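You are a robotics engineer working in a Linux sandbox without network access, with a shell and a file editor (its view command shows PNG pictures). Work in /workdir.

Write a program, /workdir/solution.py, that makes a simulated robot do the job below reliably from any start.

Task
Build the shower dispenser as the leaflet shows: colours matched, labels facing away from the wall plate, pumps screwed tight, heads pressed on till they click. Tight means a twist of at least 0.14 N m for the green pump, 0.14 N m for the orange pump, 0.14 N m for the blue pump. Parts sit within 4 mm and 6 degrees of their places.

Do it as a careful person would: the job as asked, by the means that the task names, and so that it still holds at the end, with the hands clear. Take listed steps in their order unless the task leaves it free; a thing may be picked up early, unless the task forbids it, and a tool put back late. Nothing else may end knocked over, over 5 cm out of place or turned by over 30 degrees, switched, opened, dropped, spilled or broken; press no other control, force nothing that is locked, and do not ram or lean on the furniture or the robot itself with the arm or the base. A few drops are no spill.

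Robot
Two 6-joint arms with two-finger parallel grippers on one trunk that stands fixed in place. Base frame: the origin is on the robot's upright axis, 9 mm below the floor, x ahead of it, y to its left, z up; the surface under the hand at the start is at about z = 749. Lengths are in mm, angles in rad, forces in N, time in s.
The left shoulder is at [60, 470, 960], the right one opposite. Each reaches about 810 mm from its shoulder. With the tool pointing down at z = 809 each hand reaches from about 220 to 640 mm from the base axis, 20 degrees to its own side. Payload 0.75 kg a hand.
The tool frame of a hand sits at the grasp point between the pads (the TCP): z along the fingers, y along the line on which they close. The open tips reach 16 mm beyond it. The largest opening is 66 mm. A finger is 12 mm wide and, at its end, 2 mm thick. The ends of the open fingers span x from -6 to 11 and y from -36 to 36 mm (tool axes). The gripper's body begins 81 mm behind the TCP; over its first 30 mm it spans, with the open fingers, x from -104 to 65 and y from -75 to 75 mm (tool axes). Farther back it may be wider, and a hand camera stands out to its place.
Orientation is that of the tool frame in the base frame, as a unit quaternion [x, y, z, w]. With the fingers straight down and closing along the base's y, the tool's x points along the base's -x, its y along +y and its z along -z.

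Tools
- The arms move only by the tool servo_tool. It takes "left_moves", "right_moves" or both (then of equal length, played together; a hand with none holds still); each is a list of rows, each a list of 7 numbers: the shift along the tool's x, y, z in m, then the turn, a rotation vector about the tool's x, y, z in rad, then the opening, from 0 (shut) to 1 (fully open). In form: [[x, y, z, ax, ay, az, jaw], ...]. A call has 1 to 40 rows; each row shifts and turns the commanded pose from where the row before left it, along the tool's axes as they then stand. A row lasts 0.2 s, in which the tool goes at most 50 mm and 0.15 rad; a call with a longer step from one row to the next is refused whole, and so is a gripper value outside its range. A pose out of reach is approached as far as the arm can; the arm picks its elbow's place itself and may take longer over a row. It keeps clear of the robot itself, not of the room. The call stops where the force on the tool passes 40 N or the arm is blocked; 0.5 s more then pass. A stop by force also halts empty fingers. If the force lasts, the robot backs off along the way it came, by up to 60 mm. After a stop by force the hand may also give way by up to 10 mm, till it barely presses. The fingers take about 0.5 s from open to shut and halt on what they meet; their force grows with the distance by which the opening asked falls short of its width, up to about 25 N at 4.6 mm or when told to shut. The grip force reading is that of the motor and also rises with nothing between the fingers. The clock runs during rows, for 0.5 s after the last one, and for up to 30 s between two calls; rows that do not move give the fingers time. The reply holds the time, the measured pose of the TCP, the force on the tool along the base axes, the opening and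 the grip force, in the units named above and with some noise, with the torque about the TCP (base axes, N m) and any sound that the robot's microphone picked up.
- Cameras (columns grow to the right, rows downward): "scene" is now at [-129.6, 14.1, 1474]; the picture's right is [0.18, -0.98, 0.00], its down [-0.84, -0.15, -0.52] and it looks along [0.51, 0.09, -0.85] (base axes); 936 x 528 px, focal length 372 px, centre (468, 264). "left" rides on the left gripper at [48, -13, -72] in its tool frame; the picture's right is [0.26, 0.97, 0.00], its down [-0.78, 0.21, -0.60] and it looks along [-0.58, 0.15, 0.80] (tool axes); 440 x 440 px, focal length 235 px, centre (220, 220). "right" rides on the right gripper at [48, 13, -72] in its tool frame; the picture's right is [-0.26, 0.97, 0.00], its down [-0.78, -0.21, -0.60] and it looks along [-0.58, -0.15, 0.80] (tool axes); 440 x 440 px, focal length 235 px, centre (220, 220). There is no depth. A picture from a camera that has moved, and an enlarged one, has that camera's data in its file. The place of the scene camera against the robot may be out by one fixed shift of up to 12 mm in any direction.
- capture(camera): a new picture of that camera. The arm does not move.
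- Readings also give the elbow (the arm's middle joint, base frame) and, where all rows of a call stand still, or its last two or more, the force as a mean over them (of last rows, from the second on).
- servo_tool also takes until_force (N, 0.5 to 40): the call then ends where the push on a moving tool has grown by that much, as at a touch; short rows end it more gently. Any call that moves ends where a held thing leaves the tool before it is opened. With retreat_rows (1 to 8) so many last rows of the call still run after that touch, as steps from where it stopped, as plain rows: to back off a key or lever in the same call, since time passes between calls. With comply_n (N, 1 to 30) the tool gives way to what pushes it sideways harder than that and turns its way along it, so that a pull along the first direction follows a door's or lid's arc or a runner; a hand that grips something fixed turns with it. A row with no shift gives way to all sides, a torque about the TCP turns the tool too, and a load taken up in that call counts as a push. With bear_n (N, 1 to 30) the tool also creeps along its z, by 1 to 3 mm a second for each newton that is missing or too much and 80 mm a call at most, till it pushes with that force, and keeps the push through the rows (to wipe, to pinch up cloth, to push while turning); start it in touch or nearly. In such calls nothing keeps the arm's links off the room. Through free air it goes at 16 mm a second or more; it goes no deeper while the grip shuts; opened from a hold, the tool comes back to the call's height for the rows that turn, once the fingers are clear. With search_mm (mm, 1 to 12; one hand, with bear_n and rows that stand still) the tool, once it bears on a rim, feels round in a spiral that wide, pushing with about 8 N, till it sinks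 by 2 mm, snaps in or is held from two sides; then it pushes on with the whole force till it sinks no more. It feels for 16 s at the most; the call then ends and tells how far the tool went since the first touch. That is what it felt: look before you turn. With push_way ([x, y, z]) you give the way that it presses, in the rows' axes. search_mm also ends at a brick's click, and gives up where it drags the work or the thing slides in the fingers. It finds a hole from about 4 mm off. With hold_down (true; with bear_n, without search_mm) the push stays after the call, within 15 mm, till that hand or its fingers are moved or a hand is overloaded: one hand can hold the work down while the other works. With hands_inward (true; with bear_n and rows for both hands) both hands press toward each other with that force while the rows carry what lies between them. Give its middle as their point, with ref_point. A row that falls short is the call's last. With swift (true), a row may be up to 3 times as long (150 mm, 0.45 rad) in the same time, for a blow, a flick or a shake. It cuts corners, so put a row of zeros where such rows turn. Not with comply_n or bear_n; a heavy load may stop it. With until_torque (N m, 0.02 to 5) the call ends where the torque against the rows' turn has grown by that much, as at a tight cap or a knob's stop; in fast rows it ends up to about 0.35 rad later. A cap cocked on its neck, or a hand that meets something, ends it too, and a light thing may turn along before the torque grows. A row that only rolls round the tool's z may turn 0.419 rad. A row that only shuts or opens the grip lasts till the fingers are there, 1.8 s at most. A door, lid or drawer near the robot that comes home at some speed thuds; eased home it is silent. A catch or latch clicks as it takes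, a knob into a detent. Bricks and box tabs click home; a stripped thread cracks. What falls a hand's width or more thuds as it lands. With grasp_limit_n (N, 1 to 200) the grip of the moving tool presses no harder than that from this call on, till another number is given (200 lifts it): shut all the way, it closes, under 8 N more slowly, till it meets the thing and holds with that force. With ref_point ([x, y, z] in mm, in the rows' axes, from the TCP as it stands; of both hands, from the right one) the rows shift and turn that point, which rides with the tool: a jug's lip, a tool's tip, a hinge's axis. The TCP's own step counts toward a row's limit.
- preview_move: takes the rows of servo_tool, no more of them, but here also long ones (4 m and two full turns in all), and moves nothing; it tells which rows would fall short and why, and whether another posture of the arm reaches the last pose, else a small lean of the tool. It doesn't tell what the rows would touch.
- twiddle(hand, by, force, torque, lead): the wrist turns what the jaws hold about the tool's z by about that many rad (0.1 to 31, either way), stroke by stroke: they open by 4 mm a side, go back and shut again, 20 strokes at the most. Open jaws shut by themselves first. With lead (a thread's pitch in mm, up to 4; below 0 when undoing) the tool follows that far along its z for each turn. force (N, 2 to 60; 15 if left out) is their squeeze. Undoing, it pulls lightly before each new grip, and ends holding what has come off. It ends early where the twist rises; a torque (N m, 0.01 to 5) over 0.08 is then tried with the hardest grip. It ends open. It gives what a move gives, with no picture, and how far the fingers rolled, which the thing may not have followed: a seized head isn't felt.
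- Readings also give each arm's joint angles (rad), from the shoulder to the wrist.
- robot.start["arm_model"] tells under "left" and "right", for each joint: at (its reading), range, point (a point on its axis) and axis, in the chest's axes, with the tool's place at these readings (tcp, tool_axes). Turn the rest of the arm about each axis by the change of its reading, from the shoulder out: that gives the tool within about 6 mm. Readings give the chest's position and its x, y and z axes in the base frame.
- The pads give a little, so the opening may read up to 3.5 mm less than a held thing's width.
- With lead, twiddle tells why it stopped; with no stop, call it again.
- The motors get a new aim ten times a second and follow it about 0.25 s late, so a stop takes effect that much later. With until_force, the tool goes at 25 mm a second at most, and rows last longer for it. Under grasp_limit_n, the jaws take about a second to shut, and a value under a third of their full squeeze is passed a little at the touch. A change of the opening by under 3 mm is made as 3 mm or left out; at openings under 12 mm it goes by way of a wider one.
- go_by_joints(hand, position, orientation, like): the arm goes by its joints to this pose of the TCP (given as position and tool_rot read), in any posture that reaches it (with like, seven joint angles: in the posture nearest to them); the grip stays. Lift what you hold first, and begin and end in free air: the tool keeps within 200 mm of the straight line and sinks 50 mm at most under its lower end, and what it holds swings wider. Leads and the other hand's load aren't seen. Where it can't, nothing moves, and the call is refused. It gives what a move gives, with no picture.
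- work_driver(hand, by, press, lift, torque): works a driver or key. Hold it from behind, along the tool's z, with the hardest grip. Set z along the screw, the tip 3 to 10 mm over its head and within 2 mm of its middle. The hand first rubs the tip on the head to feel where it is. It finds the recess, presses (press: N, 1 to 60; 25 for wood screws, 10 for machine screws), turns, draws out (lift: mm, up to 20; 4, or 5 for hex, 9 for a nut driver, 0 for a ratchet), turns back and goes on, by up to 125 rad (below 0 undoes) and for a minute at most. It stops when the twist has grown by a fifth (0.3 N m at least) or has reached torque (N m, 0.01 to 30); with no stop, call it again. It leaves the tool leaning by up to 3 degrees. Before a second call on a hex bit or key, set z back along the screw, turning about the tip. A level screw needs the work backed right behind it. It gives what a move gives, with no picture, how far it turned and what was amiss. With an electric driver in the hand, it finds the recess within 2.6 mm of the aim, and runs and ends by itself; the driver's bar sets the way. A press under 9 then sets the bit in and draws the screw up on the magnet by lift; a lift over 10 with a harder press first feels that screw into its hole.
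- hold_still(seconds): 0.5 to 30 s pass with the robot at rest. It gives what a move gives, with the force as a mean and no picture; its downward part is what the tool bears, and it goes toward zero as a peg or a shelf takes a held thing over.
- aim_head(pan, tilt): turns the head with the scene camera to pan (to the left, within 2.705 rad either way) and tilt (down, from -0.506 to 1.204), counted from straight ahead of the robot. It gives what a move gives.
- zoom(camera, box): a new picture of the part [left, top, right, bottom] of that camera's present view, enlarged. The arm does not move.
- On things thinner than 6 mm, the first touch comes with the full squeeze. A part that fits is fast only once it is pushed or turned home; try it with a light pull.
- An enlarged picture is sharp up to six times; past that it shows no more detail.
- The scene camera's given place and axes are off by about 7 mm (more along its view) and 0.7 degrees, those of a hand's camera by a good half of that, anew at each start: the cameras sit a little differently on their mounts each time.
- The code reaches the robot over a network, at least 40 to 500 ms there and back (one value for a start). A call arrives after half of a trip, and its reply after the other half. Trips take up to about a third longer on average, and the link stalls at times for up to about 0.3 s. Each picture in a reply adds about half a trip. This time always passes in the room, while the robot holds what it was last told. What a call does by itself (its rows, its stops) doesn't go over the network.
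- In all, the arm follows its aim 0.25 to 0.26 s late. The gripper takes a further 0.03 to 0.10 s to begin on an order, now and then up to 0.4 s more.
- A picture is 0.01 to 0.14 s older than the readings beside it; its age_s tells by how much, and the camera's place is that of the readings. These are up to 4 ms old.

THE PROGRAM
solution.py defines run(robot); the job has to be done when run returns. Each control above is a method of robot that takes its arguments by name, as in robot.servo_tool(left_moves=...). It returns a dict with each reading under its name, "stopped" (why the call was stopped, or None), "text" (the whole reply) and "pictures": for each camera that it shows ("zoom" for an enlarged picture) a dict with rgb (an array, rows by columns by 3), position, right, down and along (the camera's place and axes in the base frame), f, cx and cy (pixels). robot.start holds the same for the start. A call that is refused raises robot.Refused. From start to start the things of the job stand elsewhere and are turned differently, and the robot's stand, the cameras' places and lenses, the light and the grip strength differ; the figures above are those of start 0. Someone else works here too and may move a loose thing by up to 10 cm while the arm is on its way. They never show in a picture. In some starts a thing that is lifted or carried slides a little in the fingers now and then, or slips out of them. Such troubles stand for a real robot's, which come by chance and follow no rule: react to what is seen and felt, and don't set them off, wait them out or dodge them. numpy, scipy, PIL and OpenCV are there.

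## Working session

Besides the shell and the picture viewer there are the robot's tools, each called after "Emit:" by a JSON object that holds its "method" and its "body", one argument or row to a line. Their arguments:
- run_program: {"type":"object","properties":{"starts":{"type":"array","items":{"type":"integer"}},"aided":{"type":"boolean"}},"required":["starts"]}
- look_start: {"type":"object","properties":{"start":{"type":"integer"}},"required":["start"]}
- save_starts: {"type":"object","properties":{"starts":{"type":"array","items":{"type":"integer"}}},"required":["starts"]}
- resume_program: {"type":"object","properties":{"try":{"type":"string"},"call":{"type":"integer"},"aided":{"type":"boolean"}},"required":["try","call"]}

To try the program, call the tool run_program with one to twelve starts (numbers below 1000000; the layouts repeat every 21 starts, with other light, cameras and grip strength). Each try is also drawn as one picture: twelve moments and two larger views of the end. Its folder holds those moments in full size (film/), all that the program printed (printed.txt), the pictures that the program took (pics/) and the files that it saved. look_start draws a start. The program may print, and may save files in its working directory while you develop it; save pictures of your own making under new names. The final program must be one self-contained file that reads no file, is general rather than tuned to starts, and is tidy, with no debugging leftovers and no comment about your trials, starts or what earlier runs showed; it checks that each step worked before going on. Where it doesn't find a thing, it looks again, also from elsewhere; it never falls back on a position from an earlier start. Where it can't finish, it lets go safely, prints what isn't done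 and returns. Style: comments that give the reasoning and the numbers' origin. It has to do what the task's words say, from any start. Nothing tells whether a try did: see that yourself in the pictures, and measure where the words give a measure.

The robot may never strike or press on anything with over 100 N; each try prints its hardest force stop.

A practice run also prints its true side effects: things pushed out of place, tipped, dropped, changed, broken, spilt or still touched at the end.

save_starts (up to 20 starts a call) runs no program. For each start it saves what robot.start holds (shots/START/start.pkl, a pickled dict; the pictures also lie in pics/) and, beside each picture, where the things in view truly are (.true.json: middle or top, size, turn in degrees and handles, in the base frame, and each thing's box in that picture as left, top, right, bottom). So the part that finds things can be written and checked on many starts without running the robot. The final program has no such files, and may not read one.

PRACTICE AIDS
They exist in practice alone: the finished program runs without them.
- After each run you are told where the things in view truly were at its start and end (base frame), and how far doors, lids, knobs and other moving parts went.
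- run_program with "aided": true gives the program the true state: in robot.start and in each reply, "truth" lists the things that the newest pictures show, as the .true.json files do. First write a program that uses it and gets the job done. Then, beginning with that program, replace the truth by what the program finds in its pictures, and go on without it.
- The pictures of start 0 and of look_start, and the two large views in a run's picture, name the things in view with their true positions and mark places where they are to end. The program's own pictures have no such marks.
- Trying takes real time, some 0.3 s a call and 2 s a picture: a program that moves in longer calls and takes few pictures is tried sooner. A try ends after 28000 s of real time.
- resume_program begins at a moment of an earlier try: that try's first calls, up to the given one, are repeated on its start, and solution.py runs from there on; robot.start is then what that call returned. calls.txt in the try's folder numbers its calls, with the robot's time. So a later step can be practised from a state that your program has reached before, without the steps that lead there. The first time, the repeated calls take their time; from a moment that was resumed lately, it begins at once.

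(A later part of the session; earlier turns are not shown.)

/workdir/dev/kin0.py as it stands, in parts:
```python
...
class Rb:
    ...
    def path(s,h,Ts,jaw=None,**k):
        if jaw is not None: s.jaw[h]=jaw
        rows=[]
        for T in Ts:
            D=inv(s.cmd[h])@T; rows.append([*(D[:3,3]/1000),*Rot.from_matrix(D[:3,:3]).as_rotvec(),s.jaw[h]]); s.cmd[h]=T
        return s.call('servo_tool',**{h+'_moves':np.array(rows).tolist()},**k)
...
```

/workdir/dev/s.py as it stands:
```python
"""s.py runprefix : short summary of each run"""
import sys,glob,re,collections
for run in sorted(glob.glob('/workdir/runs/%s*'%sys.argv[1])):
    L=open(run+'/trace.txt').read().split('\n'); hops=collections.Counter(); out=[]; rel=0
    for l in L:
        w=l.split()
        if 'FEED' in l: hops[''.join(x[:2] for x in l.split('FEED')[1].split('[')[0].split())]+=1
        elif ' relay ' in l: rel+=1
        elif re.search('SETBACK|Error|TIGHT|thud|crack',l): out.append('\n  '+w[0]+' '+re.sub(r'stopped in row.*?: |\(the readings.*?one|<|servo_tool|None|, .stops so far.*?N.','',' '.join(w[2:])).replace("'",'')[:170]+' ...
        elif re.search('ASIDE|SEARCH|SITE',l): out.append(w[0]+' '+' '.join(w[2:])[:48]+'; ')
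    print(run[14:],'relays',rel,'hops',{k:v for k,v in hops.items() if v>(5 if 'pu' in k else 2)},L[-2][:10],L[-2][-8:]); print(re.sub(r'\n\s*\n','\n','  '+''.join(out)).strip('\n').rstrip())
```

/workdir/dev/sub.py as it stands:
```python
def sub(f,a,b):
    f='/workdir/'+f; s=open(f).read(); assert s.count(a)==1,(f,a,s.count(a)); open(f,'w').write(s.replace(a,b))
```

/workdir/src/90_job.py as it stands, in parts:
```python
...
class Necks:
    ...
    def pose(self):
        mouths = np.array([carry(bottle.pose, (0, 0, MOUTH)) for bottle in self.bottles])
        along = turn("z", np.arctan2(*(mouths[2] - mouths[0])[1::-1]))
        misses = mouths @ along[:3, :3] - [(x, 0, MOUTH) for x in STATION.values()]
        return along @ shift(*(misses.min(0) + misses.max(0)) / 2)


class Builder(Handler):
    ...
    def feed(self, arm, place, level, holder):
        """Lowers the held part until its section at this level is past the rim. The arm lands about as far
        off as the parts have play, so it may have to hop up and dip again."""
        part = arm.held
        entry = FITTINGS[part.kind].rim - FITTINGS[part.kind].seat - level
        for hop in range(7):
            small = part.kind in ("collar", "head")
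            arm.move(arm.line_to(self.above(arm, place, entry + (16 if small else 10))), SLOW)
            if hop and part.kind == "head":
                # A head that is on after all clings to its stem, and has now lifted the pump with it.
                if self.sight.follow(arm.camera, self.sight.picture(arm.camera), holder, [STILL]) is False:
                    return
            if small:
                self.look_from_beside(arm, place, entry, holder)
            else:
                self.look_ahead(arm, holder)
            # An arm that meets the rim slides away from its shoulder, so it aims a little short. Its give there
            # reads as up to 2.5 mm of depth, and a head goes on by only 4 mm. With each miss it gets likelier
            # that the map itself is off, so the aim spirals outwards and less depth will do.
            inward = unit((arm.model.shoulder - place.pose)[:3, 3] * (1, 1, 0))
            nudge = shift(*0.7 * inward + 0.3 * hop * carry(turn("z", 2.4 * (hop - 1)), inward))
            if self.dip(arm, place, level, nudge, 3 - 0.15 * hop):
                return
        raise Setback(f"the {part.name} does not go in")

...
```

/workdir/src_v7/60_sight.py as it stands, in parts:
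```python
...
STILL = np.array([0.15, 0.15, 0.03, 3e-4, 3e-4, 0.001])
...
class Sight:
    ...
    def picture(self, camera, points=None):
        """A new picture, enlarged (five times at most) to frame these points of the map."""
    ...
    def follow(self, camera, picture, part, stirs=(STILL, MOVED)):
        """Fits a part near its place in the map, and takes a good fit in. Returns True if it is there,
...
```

```bash
cd /workdir && python3 dev/s.py 061; grep -n -i -B14 -A14 "setback" runs/061_start63/trace.txt | cut -c1-190 | head -80; grep -n -i "stop" runs/061_start63/calls.txt | cut -c1-250 | grep -v -i torque | head
```

```text
061_start60 relays 8 hops {'orpu': 14} 920  1870   cpu 152
  39 SITE 8.370012063354451 [440. 320.] 150.0; 39 ASIDE orange pump; 
  456 SETBACK the orange pump does not go in [fit_pump, fit, feed]
061_start63 relays 5 hops {'pl': 3, 'grpu': 8, 'orhe': 4} 868  1594   cpu 130
  39 SITE 10.10545843517615 [380. 140.] -105.0; 39 ASIDE plate; 57 ASIDE orange pump; 
  749 SETBACK the right arm was stopped: the force on the tool passed its limit at 40 N  [fit_head, fit, __exit__, venture, move]
061_start67 relays 3 hops {} 783  1309   cpu 128
  42 SITE 5.910837463429938 [ 320. -140.] -90.0000000; 42 ASIDE plate; 42 ASIDE orange pump;
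061_start68 relays 2 hops {} 764  1241   cpu 109
  40 SITE 1.7477013428250037 [380. 180.] 150.0; 152 ASIDE orange pump;
061_start69 relays 7 hops {'blpu': 8} 907  1565   cpu 134
  39 SITE 8.130279927646496 [460. 360.] -30.000000000; 
  77 SETBACK the bracket is not where it was [fit_bottle, fit, look_ahead]
  99 SITE 7.232150063250643 [480. 360.] -30.000000000;
061_start70 relays 7 hops {} 845  1900   cpu 145
  150 SITE 11.270132649184054 [320. 120.] -90.00000000; 150 ASIDE plate; 170 ASIDE blue pump;
061_start71 relays 5 hops {'grbo': 5, 'orco': 3} 891  1430   cpu 132
  40 SITE 12.460855958434333 [ 460. -180.] 119.999999; 40 ASIDE plate; 
  166 SETBACK the green bottle is not at its place [fit_bottle, fit]
061_start72 relays 3 hops {} 736  1236   cpu 114
  39 SITE 11.389134731168735 [360. 140.] 90.0; 39 ASIDE plate;
061_start73 relays 5 hops {'orco': 5} 906  1485   cpu 137
  39 SITE 7.643796221558234 [ 300. -160.] -90.0000000; 39 ASIDE plate; 
  71 SETBACK the bracket has slipped [place_bracket, bring, pick, grip, check_grip]
  91 SEARCH bracket [526.2 26.2 752.1]; 93 SITE 3.0581677606607975 [ 300. -160.] -90.000000; 
  391 SETBACK the orange collar has turned too far in the fingers [fit_collar, fit, feed, dip]
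061_start74 relays 4 hops {'orco': 3} 775  1319   cpu 123
  39 SITE 10.177745037810887 [360. 100.] 59.999999999; 39 ASIDE blue bottle; 57 ASIDE plate;
843-740  1381     mv r   [374. 128. 929.] miss [ 0.7 -1.   1.2] [  0   2 -10  -9  13   8] F [-4 -9 -6] op 43.9
844-741  1382     mv r   [372. 130. 930.] miss [-1.2  0.9  1.9] [ 0  1 -8  8  7 -8] F [ 6 10  0] op 43.9
845-742  1383     mv r   [374. 130. 928.] miss [ 0.6  0.6 -0.6] [ 0  1  2 -1 -7  3] F [14 22  2] op 43.9
846-743  1384     mv r T [374. 130. 923.] miss [0.8 1.1 5. ] [ -1  -8   4   5 -10 -10] F [14 26  4] op 43.9
847-743  1384   FEED orange head [-0.1  0.6 -1.4] 1.1 depth 1.4 0 elbow 0.70
848-744  1388     mv r T [374. 131. 923.] miss [1.5 2.9 5.2] [  0   6 -24   1   4  -4] F [ -7 -14   5] op 43.9
849-744  1388   STIR orange head [ 0.6  0.7 -2.7] 0.6 depth 2.7 0 elbow 0.68
850-745  1392     mv r T [372. 125. 923.] miss [-0.1 -1.2  6.5] [  0 -13   4  -3   5   2] F [ -8 -14  -3] op 43.9
851-745  1392   STIR orange head [-2.4 -4.6 -2.3] 0.5 depth 2.3 0 elbow 0.70
852-746  1394     mv r   [374. 129. 929.] miss [ -0.1  -1.1 -12.9] [  0  23 -10  -3  12   4] F [-14 -23  -6] op 43.9
853-748  1395    < servo_tool stopped in row 3 (right hand): the force on the tool passed its limit at 40 N (the readings are from after the stop); the commanded pose is now the measured one
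854-748  1395     mv r   [374. 128. 925.] miss [ 20.1  33.1 -20.6] [  -1  250 -406  -23  178   37] F [ 7 11  1] op 43.9
855-749  1397    < servo_tool stopped in row 3 (right hand): the force on the tool passed its limit at 40 N (the readings are from after the stop); the commanded pose is now the measured one
856-749  1397     mv r   [373. 128. 924.] miss [  0.3   0.3 -28.8] [   8  124 -182  -58  164   56] F [-14 -24  -5] op 43.9
857:749  1397 SETBACK the right arm was stopped: stopped in row 3 (right hand): the force on the tool passed its limit at 40 N (the readings are from after the stop); the commanded pose is n
858:749  1397 STAGE setback cpu 113
859-750  1398  bring orange head relay [510.    0.  735.1] -120
860-751  1404     mv r   [503.  -1. 809.] miss [ 1.7  4.9 11.4] [ -1 -12  -8  28   0 -20] F [-2 -3  4] op 43.9
861-752  1404   look r ohe:1.07 in hand [-0.  -0.3 -0.8  0.3 -8.5 -0.8]
862-753  1406     mv r   [504.  -4. 772.] miss [2.  0.5 1.5] [-1  1 -6 -3  0  4] F [-12 -12   5] op 43.9
863-754  1407     mv r   [502.  -5. 763.] miss [0.3 0.6 0.2] [ 2  1 -2 -9 -2 13] F [-14 -13   4] op 43.9
864-755  1409     mv r T [501.  -5. 754.] miss [-1.2  0.7  1.8] [ 2 -3 -2 -3  9 -1] F [-2 -1  7] op 43.9
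865-757  1412     mv r   [489. -22. 828.] miss [-1.2  1.   1.5] [ 2 -3  0  0  2  1] F [14 13 -8] op 56.9
866-758  1412   look r bhe:0.76 ohe:0.79 ohe:0.79
867-759  1419     mv r   [ 302. -642. 1061.] miss [ 1.7 -0.2  1.2] [ 4  3 -7 -2  1 -2] F [ 9 -6  3] op 56.9
868-765  1419   look s gbo:0.84 obo:0.84 bbo:0.82 br:0.68 pl:0.82 gpu:0.79 opu:0.82 bpu:0.79 gco:0.82 oco:0.84 bco:0.83 ghe:0.85 ohe:0.86 bhe:0.85
869-765  1419  plan orange head left w 22 at [504.6   1.2 755.6] tilt 30 q [ 0.9  1.   1.  -0.3  0.6  0.6] cost 1.4
870-766  1431     mv l   [492.   6. 832.] miss [3.7 0.5 1. ] [ -4   5 -12  -1   5   2] F [-8 11  3] op 65.9
871-767  1431   look l ohe:0.81
872-767  1431  plan orange head left w 22 at [503.8   2.7 755.6] tilt 30 q [ 0.9  1.   1.  -0.3  0.6  0.6] cost 1.1
```

```bash
cd /workdir && cat src/00_head.py src/65_arm.py src/80_handler.py
```

```text
"""Builds the shower dispenser in the leaflet's order: bottles, neck plate, collars, pumps, heads.

The parts are located by fitting the outlines of simple solid models to the pictures. One Kalman
filter holds the poses of all parts together with the errors of the arms and cameras, so every
picture also calibrates the robot. A regrasp planner picks the arm and the grasp for each part, and
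every step is checked by sight before the next one begins.

Lengths are in mm, angles in rad, forces in N. A pose is a 4 x 4 matrix; a twist is a small change
of pose, as three shifts followed by a rotation vector.
"""
import collections
import contextlib
import functools
import itertools
import operator
import re

import cv2
import numpy as np
from scipy.spatial.transform import Rotation


# ---------------------------------------------------------------------------------------------
# Moving an arm
# ---------------------------------------------------------------------------------------------

# A joint stops short of its aim by its friction, and sags under the arm's weight. These figures (rad,
# and rad per N m of weight_torques) were fitted to the readings of moves in free air.
FRICTION = np.array([2.0, 3.9, 3.0, 2.5, 2.8, 2.3]) / 1000
LOAD_FRICTION = np.array([0, 1.45, 1.0, 0, 0, 0]) / 1000
SAG = np.array([0, 2.75, 2.0, 10, 7, 0]) / 1000
STIFFNESS = np.array([43, 265, 227, 10, 37, 10])  # N m per rad
ROW_SHIFT, ROW_TURN, MOST_ROWS = 49.0, 0.147, 40  # just within servo_tool's limits
FAST, SLOW, CREEP = 44.0, 14.0, 6.0               # mm per row
EMPTY = 1.2                                       # the thinnest thing to be gripped, the wall plate, reads 3 mm


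class Setback(Exception):
    """A step went wrong in a way that a fresh look and another try may mend."""


def spaced(side, waypoints, pace):
    """Joint angles along straight lines between waypoints, pace mm of tool travel apart, easing in and out."""
    rows = [0.0]
    for a, b in zip(waypoints, waypoints[1:]):
        middle = (a + b) / 2
        rate = to_twist(inverse(chain(side, middle)[2]) @ chain(side, middle + (b - a) / 100)[2]) * 100
        turning = max(np.linalg.norm(rate[3:]), abs(b - a).max())
        rows.append(rows[-1] + 1e-6 + max(np.linalg.norm(rate[:3]), 320 * turning) / pace)
    count = int(rows[-1] + 2)
    steps = np.minimum(np.minimum(np.arange(count), np.arange(count)[::-1]) + 1, 3)
    marks = np.cumsum(steps) / steps.sum() * rows[-1]
    return np.array([np.interp(marks, rows, column) for column in np.array(waypoints).T]).T


class Arm:
    """Turns wanted joint readings into servo_tool rows, and keeps the arm's model up to date."""

    def __init__(self, robot, kalman, name):
        self.robot, self.name, self.side = robot, name, 1 if name == "right" else -1
        self.reply, self.jaw = robot.start, FULL_OPENING
        self.held = self.taken_at = None  # the part in the fingers, and the tool's pose when it was lifted
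        self.model = ArmModel(kalman, self.side, self._angles())
        self.way, self.aim = np.zeros(6), self.q  # which way each joint last turned, and what it was told
        data = robot.capture(camera=name)["pictures"][name]
        mount = inverse(chain(self.side, self.q)[2]) @ camera_pose(data)
        self.camera = Camera(kalman, name, data, mount, [2.5, 2.5, 3.5, 0.006, 0.006, 0.006], self.model)

    @property
    def q(self):
        return self.model.q

    @property
    def opening(self):
        return self.reply[self.name + "_opening"]

    @property
    def twist(self):
        """The torque (N m) that the hand exerts clockwise about its fingers."""
        return -chain(self.side, self.q)[2][:3, 2] @ self.reply[self.name + "_wrist_torque"]

    def _angles(self):
        """The joint readings, which are rounded to 1 mrad, sharpened by the finer reading of the position."""
        q = np.delete(self.reply[self.name + "_joint angles"], 2)
        points, axes, tool = chain(self.side, q)
        miss = self.reply[self.name + "_position"] - tool[:3, 3]
        return q + 0.7 * np.linalg.pinv(np.cross(axes, tool[:3, 3] - points).T) @ miss

    def _aim_for(self, q, push=0.0):
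        """What to tell the joints so that they come to q, there pushing down with this force."""
        torques = weight_torques(self.side, q)
        points, axes, tool = chain(self.side, q)
        pushing = -push * np.cross(axes, tool[:3, 3] - points)[:, 2] / 1000
        way = np.clip(pushing / 0.5, -1, 1) if push else self.way
        return q + way * (FRICTION + LOAD_FRICTION * abs(torques - pushing)) - SAG * torques + pushing / STIFFNESS

    def take_reply(self, reply, touching=False):
        """Takes in the readings. Rows are steps from an aim that cannot be read; in free air the readings tell it."""
        self.reply = reply
        self.model.moved_to(self._angles())
        self.camera.opening = self.opening
        if reply["stopped"]:
            self.aim = self.q
        elif not touching:
            self.aim = self._aim_for(self.q)

    def _send(self, rows, **options):
        try:
            return self.robot.servo_tool(**{self.name + "_moves": rows}, **options)
        except self.robot.Refused as refusal:
            self.take_reply(self.robot.hold_still(seconds=0.5))
            raise Setback(f"the {self.name} arm refused a move: {refusal}") from refusal

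    def play(self, path, touching=False, pushes=0.0, **options):
        """Runs through these joint angles, a row each. Returns why the robot stopped, if it did."""
        rows, last = [], self.q
        for q, push in zip(path, np.broadcast_to(pushes, len(path))):
            moved = abs(q - last) > 5e-4
            self.way, last = np.where(moved, np.sign(q - last), self.way), np.where(moved, q, last)
            aim = self._aim_for(q, push)
            step = to_twist(inverse(chain(self.side, self.aim)[2]) @ chain(self.side, aim)[2])
            count = int(max(np.linalg.norm(step[:3]) / ROW_SHIFT, np.linalg.norm(step[3:]) / ROW_TURN)) + 1
            tools = [chain(self.side, between)[2] for between in np.linspace(self.aim, aim, count + 1)]
            for a, b in zip(tools, tools[1:]):
                step = to_twist(inverse(a) @ b)
                rows.append(np.r_[step[:3] / 1000, step[3:], self.jaw / FULL_OPENING].tolist())
            self.aim = aim
        for first in range(0, len(rows), MOST_ROWS):
            reply = self._send(rows[first:first + MOST_ROWS], **options)
            if reply["stopped"]:
                break
        trace("play", self, path[-1], reply, touching)
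        self.take_reply(reply, touching)
        return reply["stopped"]

    def move(self, waypoints, pace, touching=False):
        """Goes through these joint angles; any stop on the way is a setback."""
        if stopped := self.play(spaced(self.side, [self.q, *waypoints], pace), touching):
            raise Setback(f"the {self.name} arm was stopped: {stopped}")
        if self.held and self.opening < EMPTY:
            raise Setback(f"the {self.held.name} has left the fingers")

    def hurry(self, waypoints):
        """Moves as fast as the stop on force allows, which takes the joints' drag for a push on the tool,
        the more so with the elbow stretched or the heavy bracket in hand."""
        bend = min(q[2] for q in [self.q, *waypoints])
        heavy = self.held and self.held.kind == "bracket"
        self.move(waypoints, np.interp(bend, (0.5, 1.3), (SLOW, FAST)) * (0.5 if heavy else 1))

    def line_to(self, tool):
        """Waypoints, 15 mm apart, on the straight line to a true pose of the tool."""
        start = self.model.pose
        twist = to_twist(inverse(start) @ tool)
        shares = np.linspace(0, 1, int(np.linalg.norm(twist[:3]) / 15) + 2)[1:]
        return [limited(self.model.solve(start @ from_twist(share * twist))) for share in shares]

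    def nearest(self, tool, point, wrist_only=False):
        """Joint angles that bring a point of the tool, and less exactly its attitude, to a pose close by.

        A big joint that turns back lands a millimetre off, so small corrections are left to the wrist.
        The change is bounded, since the linear reckoning fails with the elbow stretched.
        """
        now, rows = self.model.locate()
        weigh = np.diag([1, 1, 0.4, 60, 60, 80]) @ adjoint(shift(*-carry(now, point)) @ now)
        effect, miss = weigh @ rows[:, self.model.slot][:, ArmModel.OFFSET], weigh @ to_twist(inverse(now) @ tool)
        options = []
        for used in itertools.product((0, not wrist_only), repeat=3):
            change = np.linalg.lstsq(effect * (*used, 1, 1, 1), miss, rcond=1e-4)[0]
            change = limited(self.q + change / max(abs(change).max() / 0.2, 1)) - self.q
            doubt = (change * self.way < -5e-4) * (0.6, 1.2, 1.2, 0.2, 0.2, 0)
            options.append((np.linalg.norm(np.r_[effect @ change - miss, doubt]), self.q + change))
        return min(options, key=by_cost)[1]

    def stir(self, q, radius):
        """Swings the fingertips twice round a small circle with the wrist, while the arm aims at q."""
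        angles = np.arange(15) * np.pi / 3
        swing = radius / HAND * np.interp(angles, angles[[0, 2, -2, -1]], (0.3, 1, 1, 0))
        path = np.tile(q, (len(angles), 1))
        path[:, 3:5] += np.c_[swing * np.cos(angles) / max(np.sin(q[4]), 0.4), swing * np.sin(angles)]
        if stopped := self.play(path, touching=True):
            raise Setback(f"the {self.name} arm was stopped: {stopped}")

    def set_jaw(self, opening):
        self.jaw = min(opening, FULL_OPENING)
        self.take_reply(self._send([[0] * 6 + [self.jaw / FULL_OPENING]] * 2), touching=True)

    def balls(self, q):
        """Balls in the map that cover the hand, its load and the forearm at these angles."""
        points, tool = self.model.true_chain(q)
        balls = hand_balls(self.opening if self.held else max(self.opening, self.jaw))
        if self.held:
            skin = carry(self.held.local, self.held.shape.skin)
            balls = np.vstack([balls, np.c_[skin, np.zeros(len(skin))]])
        forearm = np.c_[np.linspace(points[3], points[2], 7), np.full(7, 42)]
        return np.vstack([np.c_[carry(tool, balls[:, :3]), balls[:, 3]], forearm])

# ---------------------------------------------------------------------------------------------
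# Taking and putting parts
# ---------------------------------------------------------------------------------------------

READY = 75.0  # the hand looks at a part from this far back before it takes it, and after it has let go
PUSH_GAP = 10.0  # between a part and the bottle that comes down to push it
TIPS = np.array([TIP_SIDE, 0, TIP_REACH])


def settle(arm, tool, within, point=TIPS):
    """Comes to a pose in stages, and corrects until a point of the tool is that close across the table."""
    back = unit(arm.model.pose[:3, 3] - tool[:3, 3])
    arm.move(arm.line_to(shift(*8 * back) @ tool), SLOW)
    home_in(arm, tool, within, point)


def home_in(arm, tool, within, point):
    for _ in range(4):
        arm.move([arm.nearest(tool, point)], CREEP)
        if np.linalg.norm((carry(arm.model.pose, point) - carry(tool, point)) * (1, 1, 0.25)) < within:
            break


def withdraw(arm):
    arm.move(arm.line_to(backed_off(arm.model.pose, READY)), SLOW)


@contextlib.contextmanager
def venture(arm):
    """If anything goes wrong in the tight spot that the hand now enters, it comes straight back out."""
    start = arm.model.pose
    try:
        yield
    except Setback:
        if arm.jaw == 0 and not arm.held:
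            arm.set_jaw(arm.opening + SPARE_OPENING)
        arm.move(arm.line_to(start), SLOW)
        raise


class Handler(Scout):
    """Takes parts and puts them down. destinations holds the place at which each part is to end."""

    def __init__(self, robot):
        super().__init__(robot)
        self.destinations = {}

    def clearable(self, part):
        """The things that may be put aside to make room for a part."""
        waiting = [part, *(owner for owner, _ in self.room.reserved)]
        return [other for other in self.sight.loose() if other not in waiting]

    def choose_grasp(self, part, goal, aside, inertia):
        """The arm and grasp that best get the part to the goal; inertia is the cost of a rad of joint travel."""
        planner = Planner(self.room, part, goal, grasps_for(part), aside)
        here, poses = Place(part, np.eye(4), goal.travel if part.holder else LIFT), equivalents(part, part.pose)
        costs = np.minimum(planner.costs(here, planner.items),
                           planner.costs(here, self.room.items(part, *self.clearable(part))) + CLEARING_COST)
        ready = backed_off(poses[:, None] @ planner.tools, READY)
        costs += [inertia * np.linalg.norm(arm.model.solve(ready) - arm.q, axis=-1) for arm in self.arms]
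        try:
            number, choice, _ = planner.cheapest(costs.min(1))
        except Setback:
            self.examine(part)  # the next try is not to fail on the same mistake in the map
            raise
        # The map takes over that one of the part's equivalent poses to which the grasp belongs.
        self.kalman.reframe(part, inverse(part.pose) @ poses[costs[number, :, choice].argmin()])
        trace("plan", self, part, self.arms[number], planner.grasps[choice], costs[number, :, choice].min())
        return self.arms[number], planner.grasps[choice]

    def make_room(self, arm, part, grasp):
        """Puts aside the first thing that lies on the part, or in its way or the hand's. Returns whether there was one."""
        tool = part.pose @ grasp.tool
        centres, radii = approach_balls(tool, grasp.opening)
        drag = haul(arm, part, tool)
        lifted = [(part.shape, shift(z=height) @ part.pose) for height in range(4, 40, 4)]
        dragged = [(part.shape, shift(*share * drag) @ part.pose) for share in (0.25, 0.5, 0.75, 1) if drag.any()]
        for other in self.clearable(part):
            skin = carry(other.pose, other.shape.skin)
            if min(clearance([other.item], centres, radii - 1), clearance(lifted, skin, -0.5), clearance(dragged, skin, 8)) <= 0:
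                around = part.surroundings(25)
                needed = np.vstack([around, around + drag, centres - radii[:, None], centres + radii[:, None]])
                self.room.reserved.append((part, (block_shape(needed.min(0), needed.max(0), TABLE), np.eye(4))))
                try:
                    self.put_aside(other)
                finally:
                    self.room.reserved.pop()
                return True
        return False

    def put_aside(self, part):
        trace("say", "ASIDE", part.name)
        arm = self.pick(part, self.destinations[part], aside=True)
        self.set_down(arm, self.carry_on(arm, self.destinations[part], aside=True))

    def pick(self, part, goal, aside=False):
        """Takes the part and lifts it. Returns the arm."""
        if part in self.lost or not part.known:
            self.search(part)
        seen = False
        for _ in range(9):
            # Once the hand is there, it keeps its grasp unless another is much better.
            arm, grasp = self.choose_grasp(part, goal, aside, 2 if seen else 0.2)
            ready = limited(arm.model.solve(backed_off(part.pose @ grasp.tool, READY)))
            if self.make_room(arm, part, grasp):
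                seen = False
            elif seen and abs(ready - arm.q).max() < 0.15:
                grasp.cost += 2  # if this grasp does not get the job done, others get their turn
                with venture(arm):
                    self.grip(arm, part, grasp, goal.travel if part.holder else LIFT)
                return arm
            else:
                arm.jaw = FULL_OPENING
                self.travel(arm, ready)
                seen = self.confirm(arm, part)
        raise Setback(f"the {part.name} does not keep still")

    def grip(self, arm, part, grasp, travel):
        """Closes in on the part, with a last look just before the fingers pass it, grips it and lifts it."""
        arm.jaw, planned = grasp.opening, part.pose @ grasp.tool
        settle(arm, backed_off(planned, 36 if part.kind in ("bottle", "bracket") else 24), 1.5)
        there = self.look(arm, parts=[part])[1][part]
        tool = part.pose @ grasp.tool
        if there is False or np.linalg.norm(tool[:3, 3] - planned[:3, 3]) > 5:
            raise Setback(f"the {part.name} has moved")
        arm.move(arm.line_to(backed_off(tool, 8)), SLOW)
        arm.move(arm.line_to(tool), CREEP, touching=True)
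        arm.set_jaw(0)
        trace("gripped", self, part, arm, grasp)
        if not max(grasp.width - 5, EMPTY) < arm.opening < grasp.width + 3:
            raise Setback(f"the fingers missed the {part.name}")
        self.kalman.loosen(part, [2, 2, 0.5, 0.005, 0.005, 0.1], shift(*tool[:3, 3]))
        self.kalman.hand_over(part, arm.model)
        arm.held, arm.taken_at = part, tool
        if (drag := haul(arm, part, tool)).any():
            arm.taken_at = shift(*drag) @ tool
            arm.move(arm.line_to(shift(z=2) @ arm.taken_at), CREEP, touching=True)
        # It goes straight up, unless something overhangs it; then it leaves the way that the hand came.
        upright, slanted = arm.line_to(shift(z=travel + 15) @ arm.taken_at), arm.line_to(backed_off(arm.taken_at, 45))
        tight = travel == LIFT and self.room.gaps(arm, upright[1:]).min() < min(self.room.gaps(arm, slanted[1:]).min(), 5)
        arm.move(slanted if tight else upright, SLOW)
        self.check_grip(arm)

    def check_grip(self, arm, touched=(), close_on=None, parts=None):
        """Sees how the part sits in the fingers, and that it still does."""
        verdicts = self.look(arm, touched, close_on, parts)[1]
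        if verdicts[arm.held] is False:
            raise Setback(f"the {arm.held.name} has slipped")
        return verdicts

    @staticmethod
    def above(arm, place, height):
        """The tool's pose with its load this high above a place."""
        return shift(z=height) @ place.pose @ inverse(arm.held.local)

    def carry_on(self, arm, goal, aside=False):
        """Takes the held part to above the goal, or above the next stop on its way there. Returns that place."""
        part, number = arm.held, self.arms.index(arm)
        grasps = [Grasp(inverse(part.local), arm.opening, 0), *grasps_for(part)]
        planner, first_costs = Planner(self.room, part, goal, grasps, aside), np.full((2, len(grasps)), np.inf)
        first_costs[number, 0] = 0
        chosen = planner.cheapest(first_costs)[2]
        wanted = equivalents(part, chosen.pose)[planner.costs(chosen, planner.items)[number, :, 0].argmin()]
        place = Place(chosen, inverse(chosen.pose) @ wanted, chosen.travel)
        trace("bring", self, part, arm, place, chosen is goal)
        self.travel(arm, arm.model.solve(self.above(arm, place, place.travel + 25)))
        return place

    def bring(self, part, goal):
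        """Gets the part to above the goal. Returns the arm that holds it, and the goal as turned for that grasp."""
        for _ in range(5):
            arm = self.pick(part, goal)
            place = self.carry_on(arm, goal)
            if place.base is goal:
                return arm, place
            self.set_down(arm, place)
        raise Setback(f"the {part.name} gets no nearer to its place")

    def lower(self, arm, place, height):
        self.check_grip(arm)
        with venture(arm):
            settle(arm, self.above(arm, place, 10), 2, arm.held.local[:3, 3])
            arm.move(arm.line_to(self.above(arm, place, height)), CREEP, touching=True)

    def set_down(self, arm, place):
        """Stands the held part on the table."""
        part = arm.held
        self.lower(arm, place, -1)
        self.release(arm)
        self.sight.lay(part, inverse(self.table.pose) @ place.pose, FLAT)
        withdraw(arm)
        self.confirm(arm, part)

    def choose_push(self, part, bottle):
        """The stroke of a bottle's flat side that leaves the part easiest to take, however it turns on
        the way: the place at which the bottle starts and the way that it goes, or None if no stroke helps."""
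        taking, pushing = (Planner(self.room, thing, None, grasps_for(thing)) for thing in (part, bottle))
        items, table = self.room.items(part, bottle), self.table.pose
        middle, skin = carry(part.pose, part.anchor), carry(part.pose, part.shape.skin)

        def hardship(way, angle):
            end = shift(*middle + way) @ turn("z", angle) @ shift(*-middle) @ part.pose
            return min(taking.least_cost(Place(self.table, inverse(table) @ end), items), 20)

        best = hardship(0, 0), None
        for angle, length in grid(full_circle(24), np.arange(40, 270, 25)):
            along = turn("z", angle)
            ways = np.linspace(0, length, 6)[:, None] * along[:3, 0]
            behind = ((skin - middle) @ along[:3, 0]).min() - PUSH_GAP - bottle.shape.corners[-1, 0]
            start = shift(*(middle - table[:3, 3])[:2]) @ along @ shift(x=behind)
            if (min(clearance(items, carry(table @ start, bottle.shape.skin) + ways[:, None], 6).min(),
                    clearance(items, middle + ways[2:], 20)) < 0 or self.sight.inside_rim(middle + ways[-1]) < 50):
                continue
            cost = length / 150 + np.mean([hardship(ways[-1], a) for a in full_circle(7)])
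            for side in full_circle(4) if cost < best[0] else ():
                place = None
                for way in ways[::-1]:
                    place = Place(self.table, shift(*way) @ start @ turn("z", side), then=place)
                best = min(best, (cost + pushing.least_cost(place, items) / 4, (place, ways[-1])), key=by_cost)
        return best[1]

    def push_free(self, part):
        """Shoves a part into the open with a bottle, which reaches lower than the fingers. Returns whether it did."""
        bottles = [thing for thing in self.sight.loose() if thing.kind == "bottle"]
        bottle = min(bottles, key=lambda thing: np.linalg.norm((thing.pose - part.pose)[:3, 3]), default=None)
        if not (push := bottle and self.choose_push(part, bottle)):
            return False
        start, stroke = push
        trace("say", "NUDGE", part.name, part.pose[:2, 3], stroke)
        arm, place = self.bring(bottle, start)
        self.lower(arm, place, 3)
        self.lost.add(part)
        end = shift(*stroke) @ self.above(arm, place, 3)
        with venture(arm):
            arm.move(arm.line_to(end), CREEP, touching=True)
        self.kalman.reset(part, None, shift(*stroke - PUSH_GAP * unit(stroke)) @ part.pose, MOVED)
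        arm.move(arm.line_to(shift(z=35) @ shift(*-15 * unit(stroke)) @ end), SLOW)
        self.set_down(arm, self.carry_on(arm, self.destinations[bottle], aside=True))
        self.examine(part)
        return True

    def release(self, arm):
        part, arm.held = arm.held, None
        self.kalman.hand_over(part, None)
        self.kalman.loosen(part, [1.5, 1.5, 3, 0.04, 0.04, 0.03])
        arm.set_jaw(arm.opening + SPARE_OPENING)

    def free_hand(self, arm):
        """Sets down what the hand still holds after a setback: on a free spot, or else where it came from."""
        part = arm.held
        arm.set_jaw(0)
        if arm.opening > EMPTY:
            with contextlib.suppress(Setback):
                self.set_down(arm, self.carry_on(arm, self.destinations[part], aside=True))
        if arm.held and arm.opening > EMPTY:
            lowest = carry(arm.taken_at @ part.local, part.shape.skin)[:, 2].min()
            tool = shift(z=max(self.table.pose[2, 3] - lowest, 0) + 2) @ arm.taken_at
            self.travel(arm, arm.model.solve(shift(z=45) @ tool))
            arm.play(arm.line_to(tool), touching=True, until_force=15)
        if arm.held:
            self.release(arm)
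            self.lost.add(part)
            withdraw(arm)
```

```bash
cd /workdir && cp -r src src_v8 && python3 - <<'E'
import sys; sys.path.insert(0,'dev')
from sub import sub
sub('src/90_job.py','''                # A head that is on after all clings to its stem, and has now lifted the pump with it.
                if self.sight.follow(arm.camera, self.sight.picture(arm.camera), holder, [STILL]) is False:
                    return
''','''                # A head that is on after all clings to its stem: it has held the hand back, or lifted the pump with it.
                held_back = part.pose[2, 3] < place.pose[2, 3] + entry + 8
                if held_back or self.sight.follow(arm.camera, self.sight.picture(arm.camera), holder, [STILL]) is False:
                    return
''')
E
python3 dev/build.py
# how far below their aim do free hops of heads land?
for f in runs/05[56]_*/trace.txt runs/061_*/trace.txt; do grep -A1 -E "(STIR|FEED) .* head" $f | grep -E "mv . +\[" | grep -v " T " | sed -E 's/.*miss \[([^]]*)\].*/\1/' | awk '{print $3}'; done | sort -n | tr '\n' ' '
```

```text
2810 lines
-12.9 -2.6 -1.3 -1.1 -0.7 -0.7 -0.5 -0.3 0.4 0.5 0.8 0.8 0.9 1.2 1.7 3.3 
```

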